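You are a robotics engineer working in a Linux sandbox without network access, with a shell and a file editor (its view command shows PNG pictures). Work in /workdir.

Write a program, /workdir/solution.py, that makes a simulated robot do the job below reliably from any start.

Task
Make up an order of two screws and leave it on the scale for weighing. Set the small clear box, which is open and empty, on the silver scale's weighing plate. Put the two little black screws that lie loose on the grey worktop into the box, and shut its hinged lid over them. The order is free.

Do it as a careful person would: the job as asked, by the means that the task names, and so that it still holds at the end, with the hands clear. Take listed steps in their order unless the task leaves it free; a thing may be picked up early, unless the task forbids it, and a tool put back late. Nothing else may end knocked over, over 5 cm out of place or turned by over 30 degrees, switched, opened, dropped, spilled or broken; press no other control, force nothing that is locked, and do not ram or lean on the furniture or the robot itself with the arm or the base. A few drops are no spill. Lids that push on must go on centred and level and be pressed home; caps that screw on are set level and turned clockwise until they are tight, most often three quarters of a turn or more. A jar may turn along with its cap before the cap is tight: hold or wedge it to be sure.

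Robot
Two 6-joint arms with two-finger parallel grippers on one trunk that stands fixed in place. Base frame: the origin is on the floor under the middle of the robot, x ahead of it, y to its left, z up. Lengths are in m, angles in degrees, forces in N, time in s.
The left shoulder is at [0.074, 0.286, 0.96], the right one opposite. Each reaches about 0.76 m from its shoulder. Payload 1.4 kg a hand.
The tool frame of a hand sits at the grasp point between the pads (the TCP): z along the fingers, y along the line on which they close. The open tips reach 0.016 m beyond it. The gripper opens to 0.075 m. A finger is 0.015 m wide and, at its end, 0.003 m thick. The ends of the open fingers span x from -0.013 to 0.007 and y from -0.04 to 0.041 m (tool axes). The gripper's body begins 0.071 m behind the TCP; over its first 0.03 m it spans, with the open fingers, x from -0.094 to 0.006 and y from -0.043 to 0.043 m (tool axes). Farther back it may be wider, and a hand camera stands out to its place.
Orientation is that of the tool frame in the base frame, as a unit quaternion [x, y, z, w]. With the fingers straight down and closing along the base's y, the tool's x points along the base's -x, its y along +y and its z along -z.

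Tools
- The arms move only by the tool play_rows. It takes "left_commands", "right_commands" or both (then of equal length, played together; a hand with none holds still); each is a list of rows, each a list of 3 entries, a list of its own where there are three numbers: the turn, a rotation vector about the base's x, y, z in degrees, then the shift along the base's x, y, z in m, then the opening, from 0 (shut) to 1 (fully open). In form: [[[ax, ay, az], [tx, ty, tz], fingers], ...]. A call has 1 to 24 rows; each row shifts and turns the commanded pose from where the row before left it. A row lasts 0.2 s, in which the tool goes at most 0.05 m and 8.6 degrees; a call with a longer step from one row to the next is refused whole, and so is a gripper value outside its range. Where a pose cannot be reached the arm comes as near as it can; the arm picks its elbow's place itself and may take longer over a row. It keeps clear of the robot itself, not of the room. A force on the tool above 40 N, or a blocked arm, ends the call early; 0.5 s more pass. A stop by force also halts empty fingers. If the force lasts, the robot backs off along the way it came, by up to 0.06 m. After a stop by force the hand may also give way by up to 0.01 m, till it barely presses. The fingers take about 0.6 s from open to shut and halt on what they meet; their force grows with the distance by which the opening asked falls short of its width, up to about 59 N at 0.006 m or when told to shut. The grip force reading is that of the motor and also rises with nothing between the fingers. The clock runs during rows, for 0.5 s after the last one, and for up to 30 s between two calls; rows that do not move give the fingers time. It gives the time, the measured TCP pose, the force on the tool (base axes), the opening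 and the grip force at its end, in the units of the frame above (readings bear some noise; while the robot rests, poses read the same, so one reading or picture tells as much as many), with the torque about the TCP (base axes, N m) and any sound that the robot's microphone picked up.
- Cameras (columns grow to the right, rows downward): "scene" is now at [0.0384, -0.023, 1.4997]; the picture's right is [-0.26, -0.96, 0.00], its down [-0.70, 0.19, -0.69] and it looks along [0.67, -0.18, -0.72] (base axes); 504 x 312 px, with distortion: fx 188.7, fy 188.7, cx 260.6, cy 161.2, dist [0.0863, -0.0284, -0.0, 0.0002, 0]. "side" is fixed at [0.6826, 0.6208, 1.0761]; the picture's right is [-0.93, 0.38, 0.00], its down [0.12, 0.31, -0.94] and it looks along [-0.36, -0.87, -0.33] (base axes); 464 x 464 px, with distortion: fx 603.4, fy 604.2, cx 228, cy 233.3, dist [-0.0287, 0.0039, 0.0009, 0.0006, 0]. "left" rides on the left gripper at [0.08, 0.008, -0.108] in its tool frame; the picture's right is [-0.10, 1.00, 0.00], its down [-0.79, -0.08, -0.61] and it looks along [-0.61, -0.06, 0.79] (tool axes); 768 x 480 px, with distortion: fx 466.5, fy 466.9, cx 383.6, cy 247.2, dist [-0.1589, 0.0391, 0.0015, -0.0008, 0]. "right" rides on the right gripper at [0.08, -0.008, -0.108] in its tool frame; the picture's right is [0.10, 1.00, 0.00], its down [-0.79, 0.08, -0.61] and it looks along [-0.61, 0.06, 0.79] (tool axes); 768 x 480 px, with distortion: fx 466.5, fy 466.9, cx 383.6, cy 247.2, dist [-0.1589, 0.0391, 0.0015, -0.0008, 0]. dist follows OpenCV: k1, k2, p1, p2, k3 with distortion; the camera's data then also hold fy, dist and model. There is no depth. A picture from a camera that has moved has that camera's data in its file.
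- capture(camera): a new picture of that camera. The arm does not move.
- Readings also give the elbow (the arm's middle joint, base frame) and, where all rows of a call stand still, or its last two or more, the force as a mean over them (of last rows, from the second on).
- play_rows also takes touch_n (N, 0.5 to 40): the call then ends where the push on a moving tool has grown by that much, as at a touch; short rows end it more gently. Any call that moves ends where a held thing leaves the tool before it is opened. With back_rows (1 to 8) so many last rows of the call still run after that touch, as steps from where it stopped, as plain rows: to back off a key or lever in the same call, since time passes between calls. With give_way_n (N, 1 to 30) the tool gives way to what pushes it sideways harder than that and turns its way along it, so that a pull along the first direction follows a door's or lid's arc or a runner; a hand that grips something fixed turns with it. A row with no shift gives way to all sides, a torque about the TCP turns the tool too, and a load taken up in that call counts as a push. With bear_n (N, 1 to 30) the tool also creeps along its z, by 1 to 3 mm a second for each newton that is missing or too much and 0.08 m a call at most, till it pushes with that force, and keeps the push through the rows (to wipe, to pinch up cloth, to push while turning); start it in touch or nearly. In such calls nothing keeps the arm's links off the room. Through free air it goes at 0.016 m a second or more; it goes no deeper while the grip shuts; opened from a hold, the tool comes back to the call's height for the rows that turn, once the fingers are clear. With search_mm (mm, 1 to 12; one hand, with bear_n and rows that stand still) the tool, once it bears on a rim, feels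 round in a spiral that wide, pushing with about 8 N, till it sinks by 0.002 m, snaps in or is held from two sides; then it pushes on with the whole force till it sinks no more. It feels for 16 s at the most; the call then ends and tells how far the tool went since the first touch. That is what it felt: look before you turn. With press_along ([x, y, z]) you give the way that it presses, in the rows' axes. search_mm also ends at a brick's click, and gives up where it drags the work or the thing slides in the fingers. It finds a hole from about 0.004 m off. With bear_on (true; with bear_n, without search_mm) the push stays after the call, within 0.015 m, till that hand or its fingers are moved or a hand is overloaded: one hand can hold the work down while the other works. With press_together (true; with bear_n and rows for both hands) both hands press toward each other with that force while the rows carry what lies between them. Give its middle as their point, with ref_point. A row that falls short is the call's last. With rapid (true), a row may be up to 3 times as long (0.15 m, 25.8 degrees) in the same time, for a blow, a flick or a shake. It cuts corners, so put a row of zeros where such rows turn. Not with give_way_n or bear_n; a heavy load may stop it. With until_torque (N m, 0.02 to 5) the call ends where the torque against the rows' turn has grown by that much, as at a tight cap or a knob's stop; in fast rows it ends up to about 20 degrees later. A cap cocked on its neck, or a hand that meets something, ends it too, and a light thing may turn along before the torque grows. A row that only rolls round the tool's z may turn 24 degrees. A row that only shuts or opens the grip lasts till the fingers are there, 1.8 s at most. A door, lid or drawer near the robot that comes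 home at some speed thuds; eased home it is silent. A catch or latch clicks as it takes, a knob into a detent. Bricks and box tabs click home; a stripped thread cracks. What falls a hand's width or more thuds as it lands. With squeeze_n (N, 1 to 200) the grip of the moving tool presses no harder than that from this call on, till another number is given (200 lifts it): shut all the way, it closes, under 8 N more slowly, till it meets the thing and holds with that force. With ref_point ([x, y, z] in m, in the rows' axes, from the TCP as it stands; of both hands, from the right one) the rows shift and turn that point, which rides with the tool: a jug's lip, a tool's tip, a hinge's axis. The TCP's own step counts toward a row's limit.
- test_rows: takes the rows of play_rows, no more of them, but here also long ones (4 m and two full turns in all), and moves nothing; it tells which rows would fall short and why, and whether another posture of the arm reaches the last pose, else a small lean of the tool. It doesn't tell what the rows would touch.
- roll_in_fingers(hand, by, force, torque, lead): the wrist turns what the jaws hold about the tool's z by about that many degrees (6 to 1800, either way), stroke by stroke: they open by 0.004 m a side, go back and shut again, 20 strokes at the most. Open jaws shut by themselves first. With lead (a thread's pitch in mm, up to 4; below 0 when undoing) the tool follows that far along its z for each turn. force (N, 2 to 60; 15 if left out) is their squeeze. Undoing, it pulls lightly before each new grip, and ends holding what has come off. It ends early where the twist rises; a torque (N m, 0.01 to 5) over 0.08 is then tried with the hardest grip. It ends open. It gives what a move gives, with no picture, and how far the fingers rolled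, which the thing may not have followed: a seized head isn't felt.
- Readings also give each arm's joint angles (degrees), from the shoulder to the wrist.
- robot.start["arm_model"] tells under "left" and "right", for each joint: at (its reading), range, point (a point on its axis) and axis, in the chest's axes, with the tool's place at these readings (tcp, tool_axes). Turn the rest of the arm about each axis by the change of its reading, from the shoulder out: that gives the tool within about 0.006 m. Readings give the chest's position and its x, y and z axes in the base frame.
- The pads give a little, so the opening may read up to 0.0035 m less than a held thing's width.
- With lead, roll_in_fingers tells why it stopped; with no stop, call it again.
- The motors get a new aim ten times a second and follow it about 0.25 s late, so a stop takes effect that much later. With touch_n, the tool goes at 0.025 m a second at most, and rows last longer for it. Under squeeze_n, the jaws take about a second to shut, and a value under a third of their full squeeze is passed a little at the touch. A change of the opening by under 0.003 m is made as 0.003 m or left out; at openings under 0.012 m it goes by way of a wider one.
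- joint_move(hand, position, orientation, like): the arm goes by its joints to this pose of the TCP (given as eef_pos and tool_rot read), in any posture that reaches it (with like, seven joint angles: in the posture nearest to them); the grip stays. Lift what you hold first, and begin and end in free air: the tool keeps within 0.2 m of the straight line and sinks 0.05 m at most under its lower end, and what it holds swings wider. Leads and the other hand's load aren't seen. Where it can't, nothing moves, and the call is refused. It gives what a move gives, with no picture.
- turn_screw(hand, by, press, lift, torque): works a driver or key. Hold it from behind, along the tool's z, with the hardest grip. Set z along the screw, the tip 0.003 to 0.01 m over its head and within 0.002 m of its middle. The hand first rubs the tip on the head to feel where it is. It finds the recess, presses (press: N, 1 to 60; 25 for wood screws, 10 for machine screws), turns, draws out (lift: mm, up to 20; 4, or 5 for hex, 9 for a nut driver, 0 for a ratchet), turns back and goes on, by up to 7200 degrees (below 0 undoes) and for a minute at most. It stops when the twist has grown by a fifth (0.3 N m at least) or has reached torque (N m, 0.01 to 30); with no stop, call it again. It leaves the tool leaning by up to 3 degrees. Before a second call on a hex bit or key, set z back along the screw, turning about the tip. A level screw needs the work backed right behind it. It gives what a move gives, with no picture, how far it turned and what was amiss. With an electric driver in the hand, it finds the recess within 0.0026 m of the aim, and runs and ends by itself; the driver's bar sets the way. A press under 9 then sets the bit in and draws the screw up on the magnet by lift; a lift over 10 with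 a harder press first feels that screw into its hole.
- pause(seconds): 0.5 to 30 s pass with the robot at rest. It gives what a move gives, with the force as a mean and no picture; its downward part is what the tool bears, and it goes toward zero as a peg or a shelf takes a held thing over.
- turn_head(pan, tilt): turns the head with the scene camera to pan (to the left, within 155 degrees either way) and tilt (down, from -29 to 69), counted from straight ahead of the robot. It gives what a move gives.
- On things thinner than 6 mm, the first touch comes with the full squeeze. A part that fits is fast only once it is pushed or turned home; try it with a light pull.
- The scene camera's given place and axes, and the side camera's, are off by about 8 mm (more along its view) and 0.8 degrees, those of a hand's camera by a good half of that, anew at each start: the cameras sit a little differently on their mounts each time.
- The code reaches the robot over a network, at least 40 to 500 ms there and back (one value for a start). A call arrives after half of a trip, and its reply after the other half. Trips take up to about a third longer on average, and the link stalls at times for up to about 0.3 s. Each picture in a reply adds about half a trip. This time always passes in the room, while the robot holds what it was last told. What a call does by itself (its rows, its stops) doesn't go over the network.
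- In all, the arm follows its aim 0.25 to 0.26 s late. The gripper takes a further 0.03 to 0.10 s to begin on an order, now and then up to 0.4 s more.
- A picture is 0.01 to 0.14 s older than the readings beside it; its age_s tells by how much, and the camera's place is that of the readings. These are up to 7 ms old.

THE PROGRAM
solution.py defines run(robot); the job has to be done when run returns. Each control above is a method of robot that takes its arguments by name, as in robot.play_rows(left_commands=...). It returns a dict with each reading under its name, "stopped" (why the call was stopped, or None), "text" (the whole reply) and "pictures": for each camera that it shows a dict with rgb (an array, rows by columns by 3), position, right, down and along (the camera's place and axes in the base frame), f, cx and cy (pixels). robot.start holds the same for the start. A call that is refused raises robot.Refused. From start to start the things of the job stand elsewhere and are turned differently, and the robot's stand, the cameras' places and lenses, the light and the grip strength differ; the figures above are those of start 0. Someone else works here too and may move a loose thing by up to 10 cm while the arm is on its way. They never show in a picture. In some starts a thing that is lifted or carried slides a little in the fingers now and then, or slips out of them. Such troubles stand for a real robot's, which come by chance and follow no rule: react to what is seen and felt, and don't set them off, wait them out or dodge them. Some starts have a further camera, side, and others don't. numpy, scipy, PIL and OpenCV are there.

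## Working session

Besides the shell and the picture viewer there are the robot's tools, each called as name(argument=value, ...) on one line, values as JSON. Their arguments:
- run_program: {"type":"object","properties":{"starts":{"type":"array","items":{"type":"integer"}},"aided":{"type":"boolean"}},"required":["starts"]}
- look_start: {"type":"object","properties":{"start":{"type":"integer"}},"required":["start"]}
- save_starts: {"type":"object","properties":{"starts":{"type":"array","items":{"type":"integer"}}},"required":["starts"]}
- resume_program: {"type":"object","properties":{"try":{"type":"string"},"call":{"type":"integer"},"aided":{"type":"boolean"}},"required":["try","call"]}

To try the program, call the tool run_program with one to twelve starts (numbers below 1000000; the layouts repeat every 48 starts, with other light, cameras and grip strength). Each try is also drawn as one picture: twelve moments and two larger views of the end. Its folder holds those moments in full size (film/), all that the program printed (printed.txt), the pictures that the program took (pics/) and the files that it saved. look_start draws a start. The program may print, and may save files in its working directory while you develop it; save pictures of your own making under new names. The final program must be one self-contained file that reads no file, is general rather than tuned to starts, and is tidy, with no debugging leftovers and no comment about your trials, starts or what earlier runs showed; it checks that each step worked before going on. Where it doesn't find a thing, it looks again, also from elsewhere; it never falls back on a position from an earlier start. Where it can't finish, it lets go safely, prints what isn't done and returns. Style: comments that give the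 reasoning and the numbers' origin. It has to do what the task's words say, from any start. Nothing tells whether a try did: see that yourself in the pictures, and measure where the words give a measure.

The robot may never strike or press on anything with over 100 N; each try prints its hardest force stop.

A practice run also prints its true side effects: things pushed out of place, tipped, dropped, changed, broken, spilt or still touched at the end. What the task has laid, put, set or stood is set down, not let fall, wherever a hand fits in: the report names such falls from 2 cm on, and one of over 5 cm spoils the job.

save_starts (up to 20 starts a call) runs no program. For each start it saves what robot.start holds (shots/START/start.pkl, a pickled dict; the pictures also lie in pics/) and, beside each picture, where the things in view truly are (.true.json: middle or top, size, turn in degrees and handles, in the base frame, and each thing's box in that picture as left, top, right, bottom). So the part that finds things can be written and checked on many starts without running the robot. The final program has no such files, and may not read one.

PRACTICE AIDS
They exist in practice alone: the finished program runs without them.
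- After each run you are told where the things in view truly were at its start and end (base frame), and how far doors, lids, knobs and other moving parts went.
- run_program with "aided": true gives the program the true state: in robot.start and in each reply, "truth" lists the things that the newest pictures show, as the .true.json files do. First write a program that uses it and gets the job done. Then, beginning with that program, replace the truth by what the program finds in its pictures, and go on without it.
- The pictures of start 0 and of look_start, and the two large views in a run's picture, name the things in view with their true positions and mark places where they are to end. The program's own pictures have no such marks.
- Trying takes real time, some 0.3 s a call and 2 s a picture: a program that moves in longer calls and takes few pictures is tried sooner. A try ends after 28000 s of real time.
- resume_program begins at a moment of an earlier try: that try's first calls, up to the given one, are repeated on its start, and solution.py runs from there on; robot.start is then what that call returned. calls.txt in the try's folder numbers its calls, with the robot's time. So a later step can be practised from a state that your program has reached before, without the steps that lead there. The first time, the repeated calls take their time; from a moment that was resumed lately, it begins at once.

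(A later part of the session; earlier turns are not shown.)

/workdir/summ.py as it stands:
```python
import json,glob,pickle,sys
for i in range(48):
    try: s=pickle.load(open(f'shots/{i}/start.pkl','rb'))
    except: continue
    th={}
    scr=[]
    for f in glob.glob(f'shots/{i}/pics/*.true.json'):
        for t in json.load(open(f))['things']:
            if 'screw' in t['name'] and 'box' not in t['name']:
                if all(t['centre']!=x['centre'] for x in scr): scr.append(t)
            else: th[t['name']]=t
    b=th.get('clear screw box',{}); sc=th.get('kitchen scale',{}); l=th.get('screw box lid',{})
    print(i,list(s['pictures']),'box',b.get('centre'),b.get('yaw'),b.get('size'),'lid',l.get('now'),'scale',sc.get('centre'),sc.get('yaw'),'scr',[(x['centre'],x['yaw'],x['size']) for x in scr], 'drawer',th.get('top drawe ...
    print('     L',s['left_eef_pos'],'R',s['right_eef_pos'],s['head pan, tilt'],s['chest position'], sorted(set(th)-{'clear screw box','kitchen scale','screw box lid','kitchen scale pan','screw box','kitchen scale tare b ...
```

```bash
cd /workdir && cat src/z_tap.py build.py dev.py pv.py exp/common.py exp/e2.py exp/e4.py exp/e5.py
```

```text
import pickle, time, os
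np.set_printoptions(precision=1, suppress=True, linewidth=200)
class Tap:
    """dev only: records calls; replays the first calls of an earlier try"""
    def __init__(self, robot, replay=None, upto=0):
        self.robot, self.log, self.old, self.upto = robot, [], replay, upto
        self.start = replay[0][2] if replay else robot.start
        self.log.append(('start', {}, self.start))
        if robot is not None: self.Refused = robot.Refused
        self.things = {}
    def live(self): return len(self.log) > self.upto
    def __getattr__(self, name):
        def call(**kw):
            if not self.live():
                n, _, reply = self.old[len(self.log)]
                assert n == name, (len(self.log), n, name)
            else:
                if self.robot is None: raise EOFError('log ends')
                reply = getattr(self.robot, name)(**kw)
            self.log.append((name, kw, reply))
            return reply
        return call
    def save(self): pickle.dump(self.log, open('log.pkl', 'wb'))
def truth_line(tr):
    out = []
    for t in tr or []:
        if t['name'] == 'clear screw box': out.append(f"box {t['centre']} y{t['yaw']} t{t['tilt']}")
        if t['name'] == 'screw box lid': out.append(f"lid {t['now']}")
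        if t['name'] == 'motor screw' and t['yaw'] != -70: out.append(f"scr {t['centre']} y{t['yaw']} t{t['tilt']}")
    return ' | '.join(out)
def ps(p): return f'({p.point[0]:.4f},{p.point[1]:.4f},{p.yaw:.1f}; {p.score:.2f})'
def show(arm, tag='', goal=None):
    if not arm.robot.live(): return
    r, h = arm.reply, arm.name
    tip = arm.pose()[0]
    extra = [l for l in r['text'].split('\n') if 'sound' in l.lower() or 'heard' in l.lower()]
    print(f"#{len(arm.robot.log)-1} {tag}", (tip - (0 if goal is None else goal)) * 1000, 'F', r[h + '_contact_force'], 'gap', r[h + '_finger_gap'], r[h + '_finger_force'], r['stopped'] or '', *extra)
def tell(robot, tag='', cam='side'):
    r = robot.capture(camera=cam)
    if robot.live(): print(f"#{len(robot.log)-1} {tag}", truth_line(r.get('truth')))
def run(robot):
    tap = Tap(robot, pickle.load(open(f'/workdir/runs/{RESUME[0]}/log.pkl', 'rb')), RESUME[1]) if RESUME else Tap(robot)
    try: main(tap)
    finally: tap.save()
import sys,glob
# build.py [final] | [exp file] [resume_try call]
a=sys.argv[1:]
parts=[open(f).read() for f in sorted(glob.glob('/workdir/src/[a-y]_*.py'))]
if a and a[0]=='final':
    open('/workdir/solution.py','w').write(''.join(parts)); sys.exit()
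exp=open(a.pop(0)).read() if a and a[0].endswith('.py') else 'main = run\n'
res=(a[0],int(a[1])) if a else None
open('/workdir/solution.py','w').write(''.join(parts)+'\n\n'+exp+f'\nRESUME={res!r}\n'+open('/workdir/src/z_tap.py').read())
import pickle,sys,time,glob,os
from mont import mont
for f in sorted(glob.glob('/workdir/src/[a-y]_*.py')): exec(compile(open(f).read(),f,'exec'))
_run=globals().get('run')
RESUME=None
exec(open('/workdir/src/z_tap.py').read())
np.set_printoptions(precision=2,suppress=True,linewidth=220)
def getlog(t): return pickle.load(open(glob.glob(f'/workdir/runs/{t}*')[0]+'/log.pkl','rb'))
def replayer(t,loud=True):
    L=getlog(t); tap=Tap(None,L,len(L)-1)
    if loud:
        class Loud(Tap):
            def live(s): return sys._getframe(1).f_code.co_name!='call' or len(s.log)>s.upto
        tap=Loud(None,L,len(L)-1)
    return tap
def ortho(V,z,xr,yr,res,grid=0.02):
    X,Y=np.meshgrid(np.arange(*xr,res),np.arange(*yr,res)); P=np.dstack([X,Y,np.full_like(X,z)]).astype(np.float32)
    acc=0;w=0
    for v in V:
        uv=v.project(P); m=cv2.remap(v.free,uv,None,0).astype(float)[...,None]
        acc=acc+m*cv2.remap(v.rgb[...,::-1].copy(),uv,None,cv2.INTER_CUBIC); w=w+m
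    im=(255*(acc/np.maximum(w,1)/255)**0.7).astype(np.uint8)
    if grid:
        for x in np.arange(np.ceil(xr[0]/grid)*grid,xr[1]-res,grid):
            for y in np.arange(np.ceil(yr[0]/grid)*grid,yr[1]-res,grid):
                cv2.circle(im,(int(round((x-xr[0])/res)),int(round((y-yr[0])/res))),1,(0,0,255) if abs(x*10-round(x*10))<1e-6 or abs(y*10-round(y*10))<1e-6 else (0,255,0),-1)
    return im
def overlay(v,P,size=400,span=0.06,c=None,gamma=0.7,dots=True):
    X=P.mean(0) if c is None else c; m=v.project(X); w=span*v.focal/np.linalg.norm(X-v.place); k=size/2/w
    A=np.array([[k,0,size/2-k*m[0]],[0,k,size/2-k*m[1]]])
    im=cv2.warpAffine((255*(v.rgb[...,::-1]/255.)**gamma).astype(np.uint8),A,(size,size),flags=cv2.INTER_CUBIC)
    if dots:
        for p in v.project(P): cv2.circle(im,tuple(np.round(A@np.r_[p,1]).astype(int)),1,(0,0,255),-1)
    return im
def finger_points(v):
    place,axes=v.calibration.mount()
    share=np.linspace(0,1,4)[:,None,None]
    pts=(FINGER[:-1]+share*np.diff(FINGER,axis=0)).reshape(-1,3)
    pts=np.concatenate([(pts+[0,v.gap/2,0])*[1,s,1] for s in(-1,1)])
    return ((pts-place)@axes)@v.axes.T+v.place
def pic(L,k,cam=None,gamma=0.7):
    p=L[k][2]['pictures']; p=p[cam or list(p)[0]]
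    return (255*(p['rgb'][...,::-1]/255.)**gamma).astype(np.uint8)
exec(open('/workdir/dev.py').read())
L=getlog(sys.argv[1]); ks=[int(k) for k in sys.argv[4:]] or [k for k,e in enumerate(L) if e[0]=='capture']
mont([pic(L,k) for k in ks],'/workdir/v/a.png',int(sys.argv[2]),float(sys.argv[3]),ks)
class Job:
    def __init__(s, robot):
        s.robot = robot; s.arms = {h: Arm(robot, h) for h in ('right', 'left')}
        s.map = WorktopMap([a.calibration for a in s.arms.values()])
    def park(s, a): a.go(np.array([0.28, 0.30 * a.side, 0.96]), attitude(0), within=1)
    def survey(s):
        views = []
        s.park(s.arms['left'])
        for a in s.arms.values():
            shots = []
            for tip, head, lean, gap in (((0.33, 0.20, 0.96), 0, -5, 0.075), ((0.42, 0.22, 0.92), 0, 15, 0.03), ((0.40, 0.12, 0.93), 15, 0, 0.01)):
                a.opening = gap
                a.go(np.array(tip) * [1, a.side, 1], attitude(-head * a.side, lean), within=1)
                s.robot.pause(seconds=0.5) if 0 else None
                shots.append((a.picture(), a.calibration, a.gap()))
            print('tips', measure_fingertips([View(*x) for x in shots]))
            views += [View(*x) for x in shots]
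            s.park(a)
        s.map.begin(views); print([v.matches for v in views])
        s.scale = find_scale(views); s.views = views
        s.box = find_box(views[:3], np.array([0.38, -0.28]), np.array([0.68, 0.05]), TOP)[0]
        print('scale', ps(s.scale), 'box', ps(s.box))
        s.screws = []
        for v in views:
            for f in spot_screws(v, TOP, lambda p: (p[:, 0] > 0.3) & (p[:, 0] < 0.74) & ~hidden_by_scale(v, s.scale, p, 0.002)):
                if f.score > 0.85 and all(norm(f.point - o.point) > 0.01 for o in s.screws): s.screws.append(f)
        s.screws.sort(key=lambda p: p.point[1]); print([ps(p) for p in s.screws])
    def look(s, a, loaded=False):
        v = View(a.picture(), a.calibration, a.gap(), loaded); before = a.pose()[0]
        s.map.add(v)
        a.offset = np.zeros(3)
        if v.matches >= 40: a.offset = v.place + v.axes @ a.calibration.tip_seen - a.pose()[0]
        if s.robot.live(): print(f'#{len(s.robot.log)-1} look', v.matches, (a.pose()[0] - before) * 1000, a.offset * 1000, truth_line(s.robot.log[-1][2].get('truth')))
        return v
exec(open('/workdir/exp/common.py').read())
Z=np.zeros(3)
def part1(robot):
    j = Job(robot); j.survey(); a = j.arms['right']; box = j.box
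    head = box.yaw; tool = attitude(head, 30); fwd = turn([0, 0, head])[:, 0]; a.opening = 0.02
    wall = lambda b: b.to_world([0, -BOX_HALF[1], 0]) - 0.003 * fwd
    a.go(wall(box) + 0.08 * UP - 0.05 * fwd, tool, within=1)
    a.go(wall(box) + 0.035 * UP, tool); v = j.look(a)
    box = find_box([v] + j.views[:3], box.point[:2] - 0.01, box.point[:2] + 0.01, TOP)[0]; print('box', ps(box))
    a.go(wall(box) + 0.018 * UP, tool, within=0.0015); show(a, 'over', wall(box))
    a.go(wall(box) + 0.006 * UP, tool, within=0.002); show(a, 'down', wall(box)); j.look(a)
    a.grip(0.0); show(a, 'shut', wall(box)); j.look(a)
    held = box.point - a.pose()[0]
    a.go(a.pose()[0] + 0.03 * UP, tool, pace=0.015); show(a, 'up'); j.look(a)
    goal = j.scale.to_world(PAN_MIDDLE) + [-0.012, -0.008, 0]; spin = turn([0, 0, 28 - head]); tool = spin @ tool
    tip = goal - spin @ held
    a.go(tip + 0.012 * UP, tool, pace=0.02, within=0.002); show(a, 'over pan', tip); j.look(a)
    for k in range(5):
        a.play([(Z, [0, 0, -0.004])]); show(a, 'down', tip)
    j.look(a)
    a.grip(0.014); show(a, 'open', tip); j.look(a)
    a.go(a.pose()[0] + 0.04 * UP, tool, pace=0.015); v = j.look(a)
    j.placed = find_box([v], goal[:2] - 0.02, goal[:2] + 0.02, PLATE)[0]; print('placed', ps(j.placed), goal)
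    return j
main = part1
exec(open('/workdir/exp/e2.py').read())
def fold_pose(b, phi, h=0.022, lean=32, extra=0.0):
    a = np.array([0, -0.017, 0.005]); c = lid_point(phi, 0.036) - a
    bank = np.degrees(np.arctan2(c[2], c[1]) - np.arcsin(h / norm(c))); gap = np.sqrt(c @ c - h * h)
    tool = attitude(b.yaw, lean, bank)
    return b.to_world(a + [-0.002, 0, 0]) + tool[:, 1] * gap / 2, tool, gap
def main(robot):
    j = part1(robot); a = j.arms['right']; b = j.placed
    tip, tool, gap = fold_pose(b, 150); a.opening = 0.075
    a.go(tip + 0.035 * UP, tool, within=0.003); v = j.look(a)
    b = find_box([v], b.point[:2] - 0.01, b.point[:2] + 0.01, PLATE)[0]; print(ps(b))
    tip, tool, gap = fold_pose(b, 150)
    a.go(tip + 0.026 * UP, tool, within=0.0015); show(a, 'over', tip)
    a.go(tip + 0.012 * UP, tool, within=0.002); a.go(tip, tool, within=0.0015); show(a, 'down', tip); j.look(a)
    for phi in (150, 135, 120, 105, 90, 75, 60):
        tip, tool, gap = fold_pose(b, phi); a.opening = gap - 0.001
        a.follow([(tip, tool)], pace=0.004); show(a, f'{phi} {gap*1000:.1f}', tip); tell(robot, cam='right')
    a.grip(a.opening + 0.015); tell(robot, cam='right')
    a.go(tip + 0.05 * UP, tool, within=1); j.look(a)
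exec(open('/workdir/exp/e2.py').read())
def respot(j, v, s):
    f = spot_screws(v, TOP, lambda p: np.linalg.norm(p - s.point, axis=1) < 0.02)
    print([ps(x) for x in f]); return max(f, key=lambda x: x.score) if f else s
def screw_in(j, a, s, head, lean, head2, lean2, along):
    tool = attitude(head, lean); fwd = turn([0, 0, head])[:, 0]; a.opening = 0.022
    aim = lambda s: s.to_world([-0.002, 0, 0]) - fwd * {15: 0.004, 30: 0.0015, 40: 0.0005}[lean]
    a.go(aim(s) + 0.07 * UP, tool, within=1)
    a.go(aim(s) + 0.025 * UP - 0.005 * fwd, tool); s = respot(j, j.look(a), s)
    a.go(aim(s) + 0.008 * UP, tool, within=0.0012); show(a, 'over', aim(s))
    for k in range(2):
        a.follow([(aim(s) - 0.002 * UP, tool)], pace=0.005); show(a, 'down', aim(s))
    j.look(a)
    a.grip(0); show(a, 'shut', aim(s)); j.look(a)
    a.go(aim(s) + 0.035 * UP, tool, pace=0.01); show(a, 'up', aim(s)); j.look(a)
    b = j.placed; tool = attitude(head2, lean2); goal = b.to_world([along, 0, 0.006]) - 0.002 * turn([0, 0, head2])[:, 0]
    a.go(np.r_[a.pose()[0][:2], PLATE + 0.05], a.pose()[1], within=1)
    a.go(goal + 0.04 * UP, tool); v = j.look(a)
    j.placed = b = find_box([v], b.point[:2] - 0.01, b.point[:2] + 0.01, PLATE)[0]; print(ps(b)); goal = b.to_world([along, 0, 0.006]) - 0.002 * turn([0, 0, head2])[:, 0]
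    a.go(goal + 0.014 * UP, tool, within=0.0015); a.go(goal, tool, pace=0.005, within=0.002); show(a, 'in', goal); j.look(a)
    a.grip(0.011); show(a, 'open', goal)
    a.go(goal + 0.045 * UP, tool, pace=0.01); j.look(a)
def part2(robot):
    j = part1(robot); R, L = j.arms['right'], j.arms['left']
    R.go(np.array([0.45, -0.08, 0.87]), attitude(10, 25), within=1)
    screw_in(j, R, j.screws[0], -25, 15, 28, 35, 0.008)
    R.go(np.array([0.42, -0.15, 0.89]), attitude(10, 25), within=1); j.park(R)
    screw_in(j, L, j.screws[1], -50, 30, -28, 33, -0.008)
    L.go(np.array([0.42, 0.15, 0.89]), attitude(-10, 25), within=1); j.park(L)
    R.go(np.array([0.42, -0.15, 0.89]), attitude(10, 25), within=1)
    return j
main = part2
```

```bash
cd /workdir && python3 summ.py && cat shots/8/pics/*scene.true.json | python3 -c "
import json,sys
d=json.load(sys.stdin)
for t in (d if isinstance(d,list) else d['things']): print(t)
" | cut -c1-330
```

```text
0 ['scene', 'right', 'left', 'side'] box [0.462, -0.147, 0.785] 20.0 [0.062, 0.034, 0.011] lid 150.0 scale [0.497, 0.01, 0.789] -90.0 scr [([0.355, -0.183, 0.783], 120.0, [0.011, 0.005, 0.006]), ([0.438, 0.198, 0.783], -37.0, [0.011, 0.005, 0.006])] drawer [[0.312, 0.01, 0.68]] [-1.0, 0.0, 0.0]
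     L [0.2714, 0.0366, 0.9851] R [0.2287, -0.4967, 0.9825] [-15.3, 46.2] [0.0001, -0.0, 0.9599] []
1 ['scene', 'right', 'left', 'side'] box [0.586, -0.057, 0.785] -160.0 [0.062, 0.034, 0.011] lid 150.0 scale [0.56, 0.089, 0.789] -90.0 scr [([0.537, -0.197, 0.783], -89.0, [0.011, 0.005, 0.006]), ([0.547, 0.21, 0.783], -28.0, [0.011, 0.005, 0.006])] drawer None None
     L [0.304, 0.1353, 0.9844] R [0.3076, -0.1278, 0.9844] [20.1, 60.8] [-0.0001, -0.0001, 0.9598] []
2 ['scene', 'right', 'left', 'side'] box [0.553, -0.19, 0.785] 24.0 [0.062, 0.034, 0.011] lid 150.0 scale [0.46, 0.082, 0.789] -90.0 scr [([0.428, -0.153, 0.783], -141.0, [0.011, 0.005, 0.006]), ([0.382, 0.199, 0.783], -141.0, [0.011, 0.005, 0.006]), ([0.688, 0.155, 0.892], -70.0, [0.011, 0.005, 0.006])] drawer [[0.312, 0.01, 0.68]] [-1.0, 0.0, 0.0]
     L [0.2624, 0.0822, 0.9845] R [0.3236, -0.2274, 0.9845] [-2.3, 48.5] [0.0001, -0.0, 0.96] []
3 ['scene', 'right', 'left', 'side'] box [0.6, -0.083, 0.785] 78.0 [0.062, 0.034, 0.011] lid 150.0 scale [0.51, 0.113, 0.789] -90.0 scr [([0.48, -0.125, 0.783], -117.0, [0.011, 0.005, 0.006]), ([0.558, 0.264, 0.783], 77.0, [0.011, 0.005, 0.006])] drawer [[0.362, 0.06, 0.68]] [-1.0, 0.0, 0.0]
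     L [0.3179, 0.1069, 0.9842] R [0.2925, -0.1617, 0.984] [28.9, 52.4] [-0.0, -0.0, 0.96] []
4 ['scene', 'right', 'left', 'side'] box [0.587, -0.064, 0.785] 20.0 [0.062, 0.034, 0.011] lid 150.0 scale [0.46, 0.088, 0.789] -90.0 scr [([0.41, -0.116, 0.783], -87.0, [0.011, 0.005, 0.006]), ([0.332, 0.225, 0.783], 129.0, [0.011, 0.005, 0.006]), ([0.688, 0.155, 0.892], -70.0, [0.011, 0.005, 0.006])] drawer [[0.312, 0.01, 0.68]] [-1.0, 0.0, 0.0]
     L [0.3039, 0.1362, 0.9848] R [0.297, -0.1495, 1.015] [-12.1, 62.4] [-0.0, -0.0002, 0.9601] []
5 ['scene', 'right', 'left', 'side'] box [0.58, -0.126, 0.785] 130.0 [0.062, 0.034, 0.011] lid 150.0 scale [0.51, 0.079, 0.789] -90.0 scr [([0.46, -0.05, 0.783], -42.0, [0.011, 0.005, 0.006]), ([0.534, 0.198, 0.783], -138.0, [0.011, 0.005, 0.006])] drawer [[0.362, 0.01, 0.68]] [-1.0, 0.0, 0.0]
     L [0.2616, 0.0765, 0.9847] R [0.2454, -0.4812, 0.9828] [23.3, 67.2] [-0.0, 0.0001, 0.96] []
6 ['scene', 'right', 'left', 'side'] box [0.574, -0.136, 0.785] -157.0 [0.062, 0.034, 0.011] lid 150.0 scale [0.548, 0.06, 0.789] -90.0 scr [([0.483, -0.097, 0.783], -149.0, [0.011, 0.005, 0.006]), ([0.407, 0.296, 0.783], -40.0, [0.011, 0.005, 0.006])] drawer [[0.362, 0.06, 0.68]] [-1.0, 0.0, 0.0]
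     L [0.3137, 0.1148, 0.985] R [0.3336, -0.2067, 0.9847] [-7.9, 62.8] [-0.0, -0.0, 0.96] []
7 ['scene', 'right', 'left', 'side'] box [0.53, -0.173, 0.785] 89.0 [0.062, 0.034, 0.011] lid 150.0 scale [0.56, 0.035, 0.789] -90.0 scr [([0.449, -0.212, 0.783], 104.0, [0.011, 0.005, 0.006]), ([0.658, 0.202, 0.783], -104.0, [0.011, 0.005, 0.006])] drawer None None
     L [0.2697, 0.045, 0.9847] R [0.337, -0.2033, 0.9842] [-6.5, 60.5] [-0.0002, -0.0001, 0.96] []
8 ['scene', 'right', 'left', 'side'] box [0.55, -0.114, 0.785] -5.0 [0.062, 0.034, 0.011] lid 150.0 scale [0.556, 0.01, 0.789] -90.0 scr [([0.447, -0.112, 0.783], 153.0, [0.011, 0.005, 0.006]), ([0.452, 0.131, 0.783], -107.0, [0.011, 0.005, 0.006])] drawer [[0.362, 0.01, 0.68]] [-1.0, 0.0, 0.0]
     L [0.2651, 0.0688, 0.9846] R [0.2478, -0.1157, 1.0246] [4.4, 47.7] [-0.0, -0.0, 0.96] []
9 ['scene', 'right', 'left', 'side'] box [0.656, -0.186, 0.785] -175.0 [0.062, 0.034, 0.011] lid 150.0 scale [0.56, 0.042, 0.789] -90.0 scr [([0.587, -0.198, 0.783], -43.0, [0.011, 0.005, 0.006]), ([0.482, 0.176, 0.783], 87.0, [0.011, 0.005, 0.006])] drawer None None
     L [0.261, 0.0786, 0.9847] R [0.3062, -0.2484, 0.9842] [-2.1, 49.9] [-0.0001, -0.0001, 0.9599] []
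10 ['scene', 'right', 'left', 'side'] box [0.599, -0.069, 0.785] 114.0 [0.062, 0.034, 0.011] lid 150.0 scale [0.51, 0.081, 0.789] -90.0 scr [([0.458, -0.036, 0.783], -143.0, [0.011, 0.005, 0.006]), ([0.433, 0.245, 0.783], 10.0, [0.011, 0.005, 0.006])] drawer [[0.362, 0.01, 0.68]] [-1.0, 0.0, 0.0]
     L [0.3012, 0.1434, 1.0252] R [0.3051, -0.132, 0.9847] [27.1, 45.6] [0.0001, 0.0001, 0.9599] []
11 ['scene', 'right', 'left', 'side'] box [0.512, -0.121, 0.785] -75.0 [0.062, 0.034, 0.011] lid 150.0 scale [0.52, 0.01, 0.789] -90.0 scr [([0.507, -0.211, 0.783], -79.0, [0.011, 0.005, 0.006])] drawer None None
     L [0.2599, 0.0797, 0.9845] R [0.3367, -0.2053, 0.9842] [19.9, 43.1] [-0.0, 0.0003, 0.96] []
12 ['scene', 'right', 'left', 'side'] box [0.584, -0.212, 0.785] -179.0 [0.062, 0.034, 0.011] lid 150.0 scale [0.491, -0.04, 0.789] -90.0 scr [([0.327, -0.245, 0.783], 97.0, [0.011, 0.005, 0.006]), ([0.33, 0.051, 0.783], -28.0, [0.011, 0.005, 0.006])] drawer [[0.312, -0.04, 0.68]] [-1.0, 0.0, 0.0]
     L [0.2721, -0.0017, 0.986] R [0.2996, -0.2532, 1.0047] [-20.5, 51.9] [-0.0001, -0.0002, 0.96] []
13 ['scene', 'right', 'left', 'side'] box [0.595, -0.194, 0.785] 91.0 [0.062, 0.034, 0.011] lid 150.0 scale [0.55, 0.01, 0.789] -90.0 scr [([0.386, -0.139, 0.783], -147.0, [0.011, 0.005, 0.006]), ([0.397, 0.228, 0.783], 67.0, [0.011, 0.005, 0.006])] drawer [[0.362, 0.01, 0.68]] [-1.0, 0.0, 0.0]
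     L [0.2718, 0.0348, 1.0072] R [0.321, -0.2282, 1.0157] [7.2, 62.5] [-0.0001, 0.0001, 0.9599] []
14 ['scene', 'right', 'left', 'side'] box [0.529, -0.14, 0.785] 155.0 [0.062, 0.034, 0.011] lid 150.0 scale [0.529, 0.01, 0.789] -90.0 scr [([0.488, -0.209, 0.783], 69.0, [0.011, 0.005, 0.006]), ([0.528, 0.127, 0.783], 144.0, [0.011, 0.005, 0.006])] drawer [[0.412, 0.01, 0.68]] [-1.0, 0.0, 0.0]
     L [0.3203, 0.1021, 0.9846] R [0.2882, -0.1695, 0.9847] [-16.5, 55.5] [0.0002, 0.0002, 0.9597] []
15 ['scene', 'right', 'left', 'side'] box [0.623, -0.045, 0.785] 70.0 [0.062, 0.034, 0.011] lid 150.0 scale [0.56, 0.097, 0.789] -90.0 scr [([0.472, -0.095, 0.783], 77.0, [0.011, 0.005, 0.006]), ([0.524, 0.245, 0.783], 139.0, [0.011, 0.005, 0.006])] drawer [[0.412, 0.06, 0.68]] [-1.0, 0.0, 0.0]
     L [0.3148, 0.1071, 0.9853] R [0.3042, -0.1345, 1.0109] [26.1, 65.6] [0.0, -0.0001, 0.9601] []
16 ['scene', 'right', 'left', 'side'] box [0.442, 0.009, 0.785] -7.0 [0.062, 0.034, 0.011] lid 150.0 scale [0.46, 0.137, 0.789] -90.0 scr [([0.433, -0.106, 0.783], 150.0, [0.011, 0.005, 0.006]), ([0.489, 0.267, 0.783], -27.0, [0.011, 0.005, 0.006])] drawer [[0.312, 0.06, 0.68]] [-1.0, 0.0, 0.0]
     L [0.2796, 0.1815, 1.0151] R [0.3114, -0.1141, 0.9857] [-10.8, 47.1] [0.0, 0.0001, 0.9603] []
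17 ['scene', 'right', 'left', 'side'] box [0.565, -0.138, 0.785] 168.0 [0.062, 0.034, 0.011] lid 150.0 scale [0.568, 0.06, 0.789] -90.0 scr [([0.39, -0.096, 0.783], -79.0, [0.011, 0.005, 0.006]), ([0.478, 0.199, 0.783], 105.0, [0.011, 0.005, 0.006])] drawer None None
     L [0.2622, 0.0801, 1.0134] R [0.2908, -0.1643, 0.9843] [6.4, 57.9] [-0.0, 0.0001, 0.9602] []
18 ['scene', 'right', 'left', 'side'] box [0.536, -0.184, 0.785] 41.0 [0.062, 0.034, 0.011] lid 150.0 scale [0.604, 0.095, 0.789] -135.0 scr [([0.451, 0.088, 0.783], 51.0, [0.011, 0.005, 0.006]), ([0.644, 0.242, 0.783], 110.0, [0.011, 0.005, 0.006])] drawer None None
     L [0.2616, 0.0824, 1.0117] R [0.2439, -0.4838, 0.9832] [1.0, 62.2] [0.0, -0.0001, 0.96] []
19 ['scene', 'right', 'left', 'side'] box [0.555, -0.217, 0.785] 75.0 [0.062, 0.034, 0.011] lid 150.0 scale [0.598, -0.04, 0.789] -90.0 scr [([0.469, -0.219, 0.783], -10.0, [0.011, 0.005, 0.006]), ([0.588, 0.154, 0.783], 45.0, [0.011, 0.005, 0.006])] drawer None None
     L [0.2674, 0.0579, 0.9849] R [0.3055, -0.2496, 1.0162] [5.1, 57.9] [-0.0001, -0.0, 0.96] []
20 ['scene', 'right', 'left', 'side'] box [0.509, -0.178, 0.785] -168.0 [0.062, 0.034, 0.011] lid 150.0 scale [0.56, 0.034, 0.789] -90.0 scr [([0.515, -0.24, 0.783], 40.0, [0.011, 0.005, 0.006]), ([0.588, 0.166, 0.783], -64.0, [0.011, 0.005, 0.006])] drawer None None
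     L [0.27, 0.0451, 0.9848] R [0.3225, -0.2278, 1.0084] [-12.0, 42.1] [0.0001, -0.0, 0.96] []
21 ['scene', 'right', 'left', 'side'] box [0.573, -0.174, 0.785] 110.0 [0.062, 0.034, 0.011] lid 150.0 scale [0.56, 0.078, 0.789] -90.0 scr [([0.51, -0.185, 0.783], 110.0, [0.011, 0.005, 0.006]), ([0.491, 0.205, 0.783], -18.0, [0.011, 0.005, 0.006])] drawer None None
     L [0.2682, 0.0543, 0.9847] R [0.287, -0.17, 0.9842] [5.6, 46.1] [0.0003, 0.0001, 0.9602] []
22 ['scene', 'right', 'left', 'side'] box [0.462, -0.041, 0.785] -94.0 [0.062, 0.034, 0.011] lid 150.0 scale [0.46, 0.091, 0.789] -90.0 scr [([0.381, -0.017, 0.783], -122.0, [0.011, 0.005, 0.006]), ([0.412, 0.22, 0.783], -29.0, [0.011, 0.005, 0.006])] drawer [[0.312, 0.01, 0.68]] [-1.0, 0.0, 0.0]
     L [0.2922, 0.1607, 0.9847] R [0.3074, -0.129, 0.985] [30.5, 65.4] [-0.0001, -0.0001, 0.9599] []
23 ['scene', 'right', 'left', 'side'] box [0.541, -0.142, 0.785] 160.0 [0.062, 0.034, 0.011] lid 150.0 scale [0.51, 0.073, 0.789] -90.0 scr [([0.413, -0.134, 0.783], -145.0, [0.011, 0.005, 0.006]), ([0.381, 0.172, 0.783], 69.0, [0.011, 0.005, 0.006])] drawer [[0.362, 0.01, 0.68]] [-1.0, 0.0, 0.0]
     L [0.2641, 0.0722, 0.9843] R [0.3134, -0.2388, 1.0248] [-3.6, 51.5] [-0.0001, -0.0002, 0.9599] []
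24 ['scene', 'right', 'left', 'side'] box [0.534, -0.112, 0.785] -47.0 [0.062, 0.034, 0.011] lid 150.0 scale [0.538, 0.06, 0.789] -90.0 scr [([0.376, -0.18, 0.783], 34.0, [0.011, 0.005, 0.006]), ([0.475, 0.3, 0.783], 36.0, [0.011, 0.005, 0.006])] drawer [[0.362, 0.06, 0.68]] [-1.0, 0.0, 0.0]
     L [0.3168, 0.1072, 0.98] R [0.2813, -0.1775, 1.0278] [14.6, 55.5] [0.0001, -0.0, 0.96] []
25 ['scene', 'right', 'left', 'side'] box [0.539, -0.228, 0.785] 168.0 [0.062, 0.034, 0.011] lid 150.0 scale [0.46, -0.079, 0.789] -90.0 scr [([0.354, -0.259, 0.783], -172.0, [0.011, 0.005, 0.006]), ([0.496, 0.122, 0.783], -59.0, [0.011, 0.005, 0.006]), ([0.688, 0.105, 0.892], -70.0, [0.011, 0.005, 0.006])] drawer [[0.312, -0.04, 0.68]] [-1.0, 0.0, 0.0]
     L [0.2712, 0.0374, 0.985] R [0.2836, -0.2736, 0.984] [-10.8, 56.8] [-0.0001, 0.0001, 0.9599] []
26 ['scene', 'right', 'left', 'side'] box [0.571, -0.195, 0.785] -73.0 [0.062, 0.034, 0.011] lid 150.0 scale [0.56, -0.033, 0.789] -90.0 scr [([0.426, -0.189, 0.783], -55.0, [0.011, 0.005, 0.006]), ([0.526, 0.195, 0.783], 41.0, [0.011, 0.005, 0.006])] drawer None None
     L [0.2685, 0.0526, 1.0138] R [0.3062, -0.245, 0.984] [-2.2, 52.3] [0.0, -0.0001, 0.9598] []
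27 ['scene', 'right', 'left', 'side'] box [0.591, -0.205, 0.785] -132.0 [0.062, 0.034, 0.011] lid 150.0 scale [0.563, 0.01, 0.789] -90.0 scr [([0.536, -0.193, 0.783], 50.0, [0.011, 0.005, 0.006]), ([0.393, 0.173, 0.783], -56.0, [0.011, 0.005, 0.006])] drawer [[0.362, 0.01, 0.68]] [-1.0, 0.0, 0.0]
     L [0.2653, 0.062, 0.9854] R [0.2815, -0.1791, 1.0125] [-14.5, 50.4] [0.0, -0.0001, 0.96] []
28 ['scene', 'right', 'left', 'side'] box [0.571, -0.139, 0.785] -135.0 [0.062, 0.034, 0.011] lid 150.0 scale [0.51, 0.048, 0.789] -90.0 scr [([0.519, -0.181, 0.783], 102.0, [0.011, 0.005, 0.006]), ([0.446, 0.187, 0.783], -18.0, [0.011, 0.005, 0.006])] drawer None None
     L [0.2697, 0.0462, 1.0118] R [0.2857, -0.1721, 1.0323] [-9.1, 62.5] [-0.0001, 0.0001, 0.96] []
29 ['scene', 'right', 'left', 'side'] box [0.607, -0.065, 0.785] 5.0 [0.062, 0.034, 0.011] lid 150.0 scale [0.56, 0.056, 0.789] -90.0 scr [([0.453, -0.207, 0.783], -19.0, [0.011, 0.005, 0.006]), ([0.47, 0.215, 0.783], -47.0, [0.011, 0.005, 0.006])] drawer None None
     L [0.3027, 0.1408, 0.9847] R [0.2983, -0.1485, 0.9843] [-4.2, 52.1] [-0.0, 0.0001, 0.9599] []
30 ['scene', 'right', 'left', 'side'] box [0.53, -0.071, 0.785] -141.0 [0.062, 0.034, 0.011] lid 150.0 scale [0.48, 0.06, 0.789] -90.0 scr [([0.461, -0.18, 0.783], 49.0, [0.011, 0.005, 0.006]), ([0.526, 0.291, 0.783], -47.0, [0.011, 0.005, 0.006])] drawer None None
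     L [0.2541, 0.1035, 1.0201] R [0.2884, -0.1659, 1.0055] [2.0, 42.9] [-0.0002, 0.0, 0.9602] []
31 ['scene', 'right', 'left', 'side'] box [0.566, -0.096, 0.785] 178.0 [0.062, 0.034, 0.011] lid 150.0 scale [0.576, 0.06, 0.789] -90.0 scr [([0.619, -0.123, 0.783], -99.0, [0.011, 0.005, 0.006]), ([0.587, 0.247, 0.783], -101.0, [0.011, 0.005, 0.006])] drawer [[0.362, 0.06, 0.68]] [-1.0, 0.0, 0.0]
     L [0.2622, 0.0764, 0.9846] R [0.3005, -0.144, 1.0231] [-1.0, 64.2] [-0.0002, -0.0, 0.9599] []
32 ['scene', 'right', 'left', 'side'] box [0.56, -0.081, 0.785] 0.0 [0.062, 0.034, 0.011] lid 150.0 scale [0.46, 0.092, 0.789] -90.0 scr [([0.37, -0.121, 0.783], -9.0, [0.011, 0.005, 0.006]), ([0.402, 0.269, 0.783], -31.0, [0.011, 0.005, 0.006])] drawer [[0.312, 0.06, 0.68]] [-1.0, 0.0, 0.0]
     L [0.3163, 0.1033, 0.9853] R [0.2914, -0.1588, 1.0304] [14.4, 60.6] [0.0002, -0.0, 0.9601] []
33 ['scene', 'right', 'left', 'side'] box [0.444, -0.102, 0.785] -116.0 [0.062, 0.034, 0.011] lid 150.0 scale [0.51, 0.036, 0.789] -90.0 scr [([0.46, -0.179, 0.783], -2.0, [0.011, 0.005, 0.006]), ([0.544, 0.176, 0.783], 8.0, [0.011, 0.005, 0.006])] drawer [[0.362, -0.04, 0.68]] [-1.0, 0.0, 0.0]
     L [0.2565, 0.0904, 1.0162] R [0.3183, -0.2329, 0.9844] [-20.0, 57.2] [-0.0001, 0.0001, 0.96] []
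34 ['scene', 'right', 'left', 'side'] box [0.551, -0.144, 0.785] 35.0 [0.062, 0.034, 0.011] lid 150.0 scale [0.56, 0.022, 0.789] -90.0 scr [([0.426, -0.166, 0.783], 15.0, [0.011, 0.005, 0.006]), ([0.625, 0.195, 0.783], 84.0, [0.011, 0.005, 0.006])] drawer [[0.412, 0.06, 0.68]] [-1.0, 0.0, 0.0]
     L [0.3121, 0.1171, 0.9845] R [0.3146, -0.2378, 0.9843] [2.8, 63.7] [0.0, 0.0, 0.96] []
35 ['scene', 'right', 'left', 'side'] box [0.503, -0.247, 0.785] 167.0 [0.062, 0.034, 0.011] lid 150.0 scale [0.508, -0.04, 0.789] -90.0 scr [([0.54, -0.148, 0.783], 94.0, [0.011, 0.005, 0.006]), ([0.486, 0.117, 0.783], -124.0, [0.011, 0.005, 0.006])] drawer None None
     L [0.2729, 0.0187, 0.9855] R [0.3158, -0.2354, 1.0122] [-8.0, 50.1] [-0.0001, -0.0, 0.9601] []
36 ['scene', 'right', 'left', 'side'] box [0.634, -0.176, 0.785] -5.0 [0.062, 0.034, 0.011] lid 150.0 scale [0.594, 0.01, 0.789] -90.0 scr [([0.497, -0.123, 0.783], -104.0, [0.011, 0.005, 0.006])] drawer None None
     L [0.2696, 0.0507, 0.9846] R [0.3346, -0.2088, 0.9844] [-16.7, 39.7] [0.0001, 0.0001, 0.96] []
37 ['scene', 'right', 'left', 'side'] box [0.454, -0.141, 0.785] 53.0 [0.062, 0.034, 0.011] lid 150.0 scale [0.56, 0.069, 0.789] -90.0 scr [([0.547, -0.074, 0.783], -140.0, [0.011, 0.005, 0.006])] drawer None None
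     L [0.2627, 0.0771, 0.9844] R [0.2417, -0.486, 0.9817] [-12.7, 45.6] [0.0001, 0.0001, 0.9599] []
38 ['scene', 'right', 'left', 'side'] box [0.501, -0.245, 0.785] 169.0 [0.062, 0.034, 0.011] lid 150.0 scale [0.46, -0.085, 0.789] -90.0 scr [([0.422, -0.255, 0.783], 2.0, [0.011, 0.005, 0.006]), ([0.47, 0.167, 0.783], 137.0, [0.011, 0.005, 0.006])] drawer [[0.312, -0.04, 0.68]] [-1.0, 0.0, 0.0]
     L [0.2725, 0.0241, 0.9852] R [0.2586, -0.2971, 0.9838] [-16.0, 56.2] [0.0002, 0.0001, 0.9601] []
39 ['scene', 'right', 'left', 'side'] box [0.554, -0.213, 0.785] 76.0 [0.062, 0.034, 0.011] lid 150.0 scale [0.549, -0.04, 0.789] -90.0 scr [([0.445, -0.184, 0.783], 130.0, [0.011, 0.005, 0.006]), ([0.497, 0.08, 0.783], 68.0, [0.011, 0.005, 0.006])] drawer None None
     L [0.2677, 0.0567, 1.008] R [0.2886, -0.2686, 1.0268] [2.3, 56.9] [-0.0001, -0.0001, 0.9599] []
40 ['scene', 'right', 'left', 'side'] box [0.488, -0.172, 0.785] -40.0 [0.062, 0.034, 0.011] lid 150.0 scale [0.51, -0.024, 0.789] -90.0 scr [([0.431, -0.22, 0.783], 81.0, [0.011, 0.005, 0.006]), ([0.556, 0.208, 0.783], -27.0, [0.011, 0.005, 0.006])] drawer [[0.362, 0.01, 0.68]] [-1.0, 0.0, 0.0]
     L [0.27, 0.0442, 0.9849] R [0.2793, -0.1816, 1.0122] [-3.0, 57.2] [0.0, -0.0001, 0.9598] []
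41 ['scene', 'right', 'left', 'side'] box [0.584, -0.135, 0.785] -162.0 [0.062, 0.034, 0.011] lid 150.0 scale [0.577, 0.06, 0.789] -90.0 scr [([0.397, -0.161, 0.783], 75.0, [0.011, 0.005, 0.006]), ([0.632, 0.248, 0.783], 170.0, [0.011, 0.005, 0.006]), ([0.738, 0.205, 0.892], -70.0, [0.011, 0.005, 0.006])] drawer [[0.362, 0.06, 0.68]] [-1.0, 0.0, 0.0]
     L [0.3149, 0.1124, 0.985] R [0.3178, -0.2299, 1.0093] [-5.0, 45.1] [-0.0, 0.0, 0.96] []
42 ['scene', 'right', 'left', 'side'] box [0.595, -0.181, 0.785] 32.0 [0.062, 0.034, 0.011] lid 150.0 scale [0.508, 0.01, 0.789] -90.0 scr [([0.489, -0.237, 0.783], 180.0, [0.011, 0.005, 0.006]), ([0.407, 0.243, 0.783], 89.0, [0.011, 0.005, 0.006])] drawer [[0.312, 0.01, 0.68]] [-1.0, 0.0, 0.0]
     L [0.2688, 0.0511, 0.9847] R [0.3311, -0.2125, 0.9844] [15.8, 45.2] [0.0, -0.0, 0.9602] ['small servo']
43 ['scene', 'right', 'left', 'side'] box [0.47, -0.206, 0.785] -101.0 [0.062, 0.034, 0.011] lid 150.0 scale [0.504, 0.01, 0.789] -90.0 scr [([0.522, -0.225, 0.783], 120.0, [0.011, 0.005, 0.006]), ([0.547, 0.132, 0.783], -127.0, [0.011, 0.005, 0.006]), ([0.688, 0.155, 0.892], -70.0, [0.011, 0.005, 0.006])] drawer [[0.312, 0.01, 0.68]] [-1.0, 0.0, 0.0]
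     L [0.2732, 0.0194, 0.9854] R [0.282, -0.2747, 0.9837] [-25.8, 60.2] [0.0, 0.0, 0.9601] []
44 ['scene', 'right', 'left', 'side'] box [0.42, -0.14, 0.785] 140.0 [0.062, 0.034, 0.011] lid 150.0 scale [0.516, 0.01, 0.789] -90.0 scr [([0.339, -0.236, 0.783], 168.0, [0.011, 0.005, 0.006]), ([0.503, 0.212, 0.783], -134.0, [0.011, 0.005, 0.006]), ([0.688, 0.155, 0.892], -70.0, [0.011, 0.005, 0.006])] drawer [[0.312, 0.01, 0.68]] [-1.0, 0.0, 0.0]
     L [0.2689, 0.052, 0.985] R [0.3122, -0.2428, 1.0291] [-8.0, 54.3] [0.0001, 0.0, 0.9601] []
45 ['scene', 'right', 'left', 'side'] box [0.534, -0.24, 0.785] 32.0 [0.062, 0.034, 0.011] lid 150.0 scale [0.624, -0.044, 0.789] -135.0 scr [([0.369, -0.122, 0.783], 6.0, [0.011, 0.005, 0.006]), ([0.707, 0.19, 0.783], 55.0, [0.011, 0.005, 0.006])] drawer None None
     L [0.2699, 0.0342, 0.9848] R [0.2141, -0.5106, 0.9832] [-15.8, 59.6] [-0.0001, -0.0001, 0.9599] []
46 ['scene', 'right', 'left', 'side'] box [0.531, -0.065, 0.785] 36.0 [0.062, 0.034, 0.011] lid 150.0 scale [0.56, 0.091, 0.789] -90.0 scr [([0.444, -0.057, 0.783], -134.0, [0.011, 0.005, 0.006]), ([0.474, 0.207, 0.783], 34.0, [0.011, 0.005, 0.006])] drawer [[0.412, 0.01, 0.68]] [-1.0, 0.0, 0.0]
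     L [0.3144, 0.11, 0.9849] R [0.3113, -0.1191, 0.9846] [17.5, 59.0] [-0.0001, -0.0002, 0.96] []
47 ['scene', 'right', 'left', 'side'] box [0.457, -0.151, 0.785] -174.0 [0.062, 0.034, 0.011] lid 150.0 scale [0.46, 0.113, 0.789] -90.0 scr [([0.328, -0.082, 0.783], 85.0, [0.011, 0.005, 0.006]), ([0.402, 0.217, 0.783], -40.0, [0.011, 0.005, 0.006])] drawer [[0.312, 0.06, 0.68]] [-1.0, 0.0, 0.0]
     L [0.2705, 0.0428, 1.0054] R [0.2347, -0.4923, 0.9822] [-12.8, 58.6] [0.0003, 0.0, 0.9599] []
{'name': 'clear screw box', 'centre': [0.55, -0.114, 0.785], 'size': [0.062, 0.034, 0.011], 'yaw': -5.0, 'tilt': 0, 'foot_top_z': [0.78, 0.791]}
{'name': 'kitchen scale pan', 'top': [0.574, 0.01, 0.798], 'size': [0.146, 0.14], 'yaw': -90.0}
{'name': 'motor screw', 'centre': [0.447, -0.112, 0.783], 'size': [0.011, 0.005, 0.006], 'yaw': 153.0, 'tilt': 0, 'foot_top_z': [0.78, 0.786]}
{'name': 'screw box', 'top': [0.55, -0.114, 0.784], 'size': [0.056, 0.028], 'yaw': -5.0}
{'name': 'motor screw', 'centre': [0.452, 0.131, 0.783], 'size': [0.011, 0.005, 0.006], 'yaw': -107.0, 'tilt': 0, 'foot_top_z': [0.78, 0.786]}
{'name': 'screw box lid', 'centre': [0.553, -0.082, 0.8], 'handles': [[0.554, -0.066, 0.81]], 'moves': 'turns', 'axis': [-1.0, 0.09, 0.0], 'pivot': [0.551, -0.097, 0.792], 'now': 150.0, 'shut_open': [0.0, 150.0]}
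{'name': 'kitchen scale tare button', 'centre': [0.47, -0.045, 0.799], 'handles': [[0.47, -0.045, 0.801]], 'moves': 'slides', 'axis': [0.0, 0.0, -1.0], 'now': -0.0, 'shut_open': [0.0, 0.002]}
{'name': 'kitchen scale', 'centre': [0.556, 0.01, 0.789], 'size': [0.17, 0.22, 0.018], 'yaw': -90.0, 'tilt': 0, 'foot_top_z': [0.78, 0.798], 'box': [251, 164, 286, 205]}
{'name': 'top drawer', 'centre': [0.561, 0.01, 0.668], 'handles': [[0.362, 0.01, 0.68]], 'moves': 'slides', 'axis': [-1.0, 0.0, 0.0], 'now': 0.0, 'shut_open': [0.0, 0.365], 'box': [209, 225, 321, 239]}
```

```bash
cd /workdir && cat runs/011_start8/printed.txt | cut -c1-220 && cat exp/e6.py && cat runs/013_start8/printed.txt | cut -c1-200 | head -50
```

```text
tips 0.9353882093528259
tips 0.8793320421910041
[785, 395, 1004, 908, 484, 1120]
scale (0.5576,0.0213,1.5; 0.63) box (0.5539,-0.1049,-3.6; 0.52)
['(0.4500,-0.1052,155.0; 0.96)', '(0.4494,0.1383,-105.0; 0.94)']
box (0.5537,-0.1049,-3.3; 0.56)
#54 look 98 [ 0.3  0.4 -0.2] [-0.4 -1.7  0.4] box [0.567, 0.003, 0.803] y27.0 t0 | scr [0.447, -0.112, 0.783] y153.0 t0 | scr [0.452, 0.131, 0.783] y-107.0 t0 | lid 150.0
placed (0.5689,0.0139,28.1; 0.65) [0.6 0.  0.8]
#60 look 148 [-0.1  0.3 -1.4] [-0.5 -1.3 -0.8] box [0.566, 0.006, 0.803] y26.0 t0 | scr [0.447, -0.112, 0.783] y153.0 t0 | scr [0.452, 0.131, 0.783] y-107.0 t0 | lid 150.0
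(0.5672,0.0165,27.0; 0.50)
#63 over [ 0.3  0.5 26.7] F [-6.7, -5.1, -0.5] gap 0.075 0.1 
#67 down [ 0.5  0.7 -1.1] F [0.4, 0.1, 1.7] gap 0.075 0.1 
#68 look 82 [0.1 0.5 0.8] [-0.5 -0.9  0. ] box [0.566, 0.006, 0.803] y26.0 t0 | scr [0.447, -0.112, 0.783] y153.0 t0 | scr [0.452, 0.131, 0.783] y-107.0 t0 | lid 150.0
#69 150 66.2 [ 1.1  0.5 -2.5] F [5.6, 3.0, 1.6] gap 0.0662 6.9 
#70  box [0.566, 0.005, 0.804] y26.0 t0 | scr [0.447, -0.112, 0.783] y153.0 t0 | scr [0.452, 0.131, 0.783] y-107.0 t0 | lid 147.1
#71 135 64.1 [-3.3  4.2 -3.1] F [-0.4, -0.2, -0.2] gap 0.0642 0.1 stopped in row 2 (right hand): the held thing left the tool; the commanded pose is now the measured one
#72  box [0.562, 0.015, 0.803] y24.0 t0 | scr [0.447, -0.112, 0.783] y153.0 t0 | scr [0.452, 0.131, 0.783] y-107.0 t0 | lid 95.5
#73 120 60.6 [ 0.5 -0.1 -1.9] F [10.1, 6.0, -0.2] gap 0.0592 0.1 
#74  box [0.562, 0.015, 0.803] y24.0 t0 | scr [0.447, -0.112, 0.783] y153.0 t0 | scr [0.452, 0.131, 0.783] y-107.0 t0 | lid 95.5
#75 105 56.0 [-1.3 -0.2 -2.2] F [-4.6, -1.2, -0.5] gap 0.055 0.0 
#76  box [0.563, 0.011, 0.803] y24.0 t0 | scr [0.447, -0.112, 0.783] y153.0 t0 | scr [0.452, 0.131, 0.783] y-107.0 t0 | lid 94.1
#77 90 50.2 [-0.5 -0.2  6.7] F [-6.8, -2.1, 0.1] gap 0.0491 0.0 
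#78  box [0.563, 0.012, 0.803] y23.0 t0 | scr [0.447, -0.112, 0.783] y153.0 t0 | scr [0.452, 0.131, 0.783] y-107.0 t0 | lid 48.8
#79 75 43.2 [0.2 1.3 2.2] F [-9.8, -3.1, 1.4] gap 0.0421 0.1 
#80  box [0.563, 0.012, 0.803] y23.0 t0 | scr [0.447, -0.112, 0.783] y153.0 t0 | scr [0.452, 0.131, 0.783] y-107.0 t0 | lid 48.8
#81 60 35.1 [ 2.5 -0.9  1.3] F [-4.6, -1.3, 1.2] gap 0.0341 0.0 
#82  box [0.563, 0.012, 0.803] y23.0 t0 | scr [0.447, -0.112, 0.783] y153.0 t0 | scr [0.452, 0.131, 0.783] y-107.0 t0 | lid 39.2
#84  box [0.563, 0.012, 0.803] y23.0 t0 | scr [0.447, -0.112, 0.783] y153.0 t0 | scr [0.452, 0.131, 0.783] y-107.0 t0 | lid 39.2
#86 look 180 [-1.8  0.2 -0.2] [-2.  -0.8 -0.4] box [0.563, 0.012, 0.803] y23.0 t0 | scr [0.447, -0.112, 0.783] y153.0 t0 | scr [0.452, 0.131, 0.783] y-107.0 t0 | lid 39.2
exec(open('/workdir/exp/common.py').read())
def main(robot):
    j = Job(robot); a = j.arms['right']; j.park(j.arms['left']); K = a.kinematics
    t, R = a.reading()
    def to(q, n):
        nonlocal t, R
        t1, R1 = K.forward(q); a.play([(turn_of(R1 @ R.T) / n, (t1 - t) / n)] * n); t, R = t1, R1
        return K.inverse(*a.reading())
    tool = attitude(15, 28); q0 = K.inverse(np.array([0.52, -0.12, 0.86]), tool); to(q0, 10)
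    for jn, step in ((1, 0.3), (2, 0.3), (3, 0.3), (0, 0.12)):
        q = q0.copy(); out = []
        for d in [1] * 8 + [-1] * 14 + [1] * 6:
            q[jn] += d * step; out.append(to(q, 1) - q0)
        print('J', jn, 'cmd', np.cumsum([1] * 8 + [-1] * 14 + [1] * 6) * step); np.set_printoptions(precision=2)
        print(np.array(out)[:, jn])
    for n in (1, 4, 12):
        for d in (1, -1, 1, -1):
            q = q0 + d * np.array([0.6, 1.5, 1.5, 1.5, 1, 1]); r = to(q, n); a.reply = robot.pause(seconds=2)
            print(n, d, q - r, q - K.inverse(*a.reading()))
J 1 cmd [ 0.3  0.6  0.9  1.2  1.5  1.8  2.1  2.4  2.1  1.8  1.5  1.2  0.9  0.6  0.3  0.  -0.3 -0.6 -0.9 -1.2 -1.5 -1.8 -1.5 -1.2 -0.9 -0.6 -0.3  0. ]
[-0.58 -0.17 -0.06  0.26  0.77  1.02  1.39  1.45  1.46  1.44  1.35  1.34  1.28  1.37  1.35  0.68  0.66  0.29 -0.01  0.   -0.7  -0.64 -0.83 -0.73 -0.66 -0.71 -0.71 -0.68]
J 2 cmd [ 0.3  0.6  0.9  1.2  1.5  1.8  2.1  2.4  2.1  1.8  1.5  1.2  0.9  0.6  0.3  0.  -0.3 -0.6 -0.9 -1.2 -1.5 -1.8 -1.5 -1.2 -0.9 -0.6 -0.3  0. ]
[ 0.28  0.37  0.86  1.06  1.49  1.66  2.02  2.13  1.97  2.05  1.57  1.47  1.32  1.43  1.    0.76  0.42  0.36  0.11 -0.78 -0.78 -1.41 -1.44 -1.43 -1.27 -0.54 -0.22  0.08]
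J 3 cmd [ 0.3  0.6  0.9  1.2  1.5  1.8  2.1  2.4  2.1  1.8  1.5  1.2  0.9  0.6  0.3  0.  -0.3 -0.6 -0.9 -1.2 -1.5 -1.8 -1.5 -1.2 -0.9 -0.6 -0.3  0. ]
[-0.31  0.56  0.51  0.46  1.35  1.28  1.38  1.62  1.48  1.58  1.58  1.36  1.17  0.93  0.38  0.2  -0.15 -0.17 -0.66 -1.25 -1.67 -1.84 -1.84 -1.47 -1.41 -0.69 -0.47 -0.52]
J 0 cmd [ 0.12  0.24  0.36  0.48  0.6   0.72  0.84  0.96  0.84  0.72  0.6   0.48  0.36  0.24  0.12  0.   -0.12 -0.24 -0.36 -0.48 -0.6  -0.72 -0.6  -0.48 -0.36 -0.24 -0.12  0.  ]
[ 0.01  0.17  0.24  0.26  0.33  0.58  0.65  0.81  0.79  0.74  0.58  0.49  0.51  0.44  0.47  0.32  0.18  0.14 -0.07 -0.2  -0.33 -0.4  -0.37 -0.32 -0.3  -0.17 -0.19 -0.12]
1 1 [0.24 0.69 0.51 0.12 0.27 0.18] [0.28 0.65 0.49 0.09 0.42 0.18]
Traceback (most recent call last):
  File "solution.py", line 796, in run
    try: main(tap)
         ~~~~^^^^^
  File "solution.py", line 748, in main
    q = q0 + d * np.array([0.6, 1.5, 1.5, 1.5, 1, 1]); r = to(q, n); a.reply = robot.pause(seconds=2)
                                                           ~~^^^^^^
  File "solution.py", line 737, in to
    t1, R1 = K.forward(q); a.play([(turn_of(R1 @ R.T) / n, (t1 - t) / n)] * n); t, R = t1, R1
                           ~~~~~~^^^^^^^^^^^^^^^^^^^^^^^^^^^^^^^^^^^^^^^^^^^^^
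  File "solution.py", line 698, in play
    self.reply = self.robot.play_rows(**{self.name + "_commands": rows[first:first + 24]}, **options)
                 ~~~~~~~~~~~~~~~~~~~~^^^^^^^^^^^^^^^^^^^^^^^^^^^^^^^^^^^^^^^^^^^^^^^^^^^^^^^^^^^^^^^^
  File "solution.py", line 772, in call
    reply = getattr(self.robot, name)(**kw)
Refused: row 1 steps farther than a row can; nothing moved
```

```bash
cd /workdir && python3 pv.py 011 3 0.62 68 70 72 78 82 86
```

```text
(no output)
```

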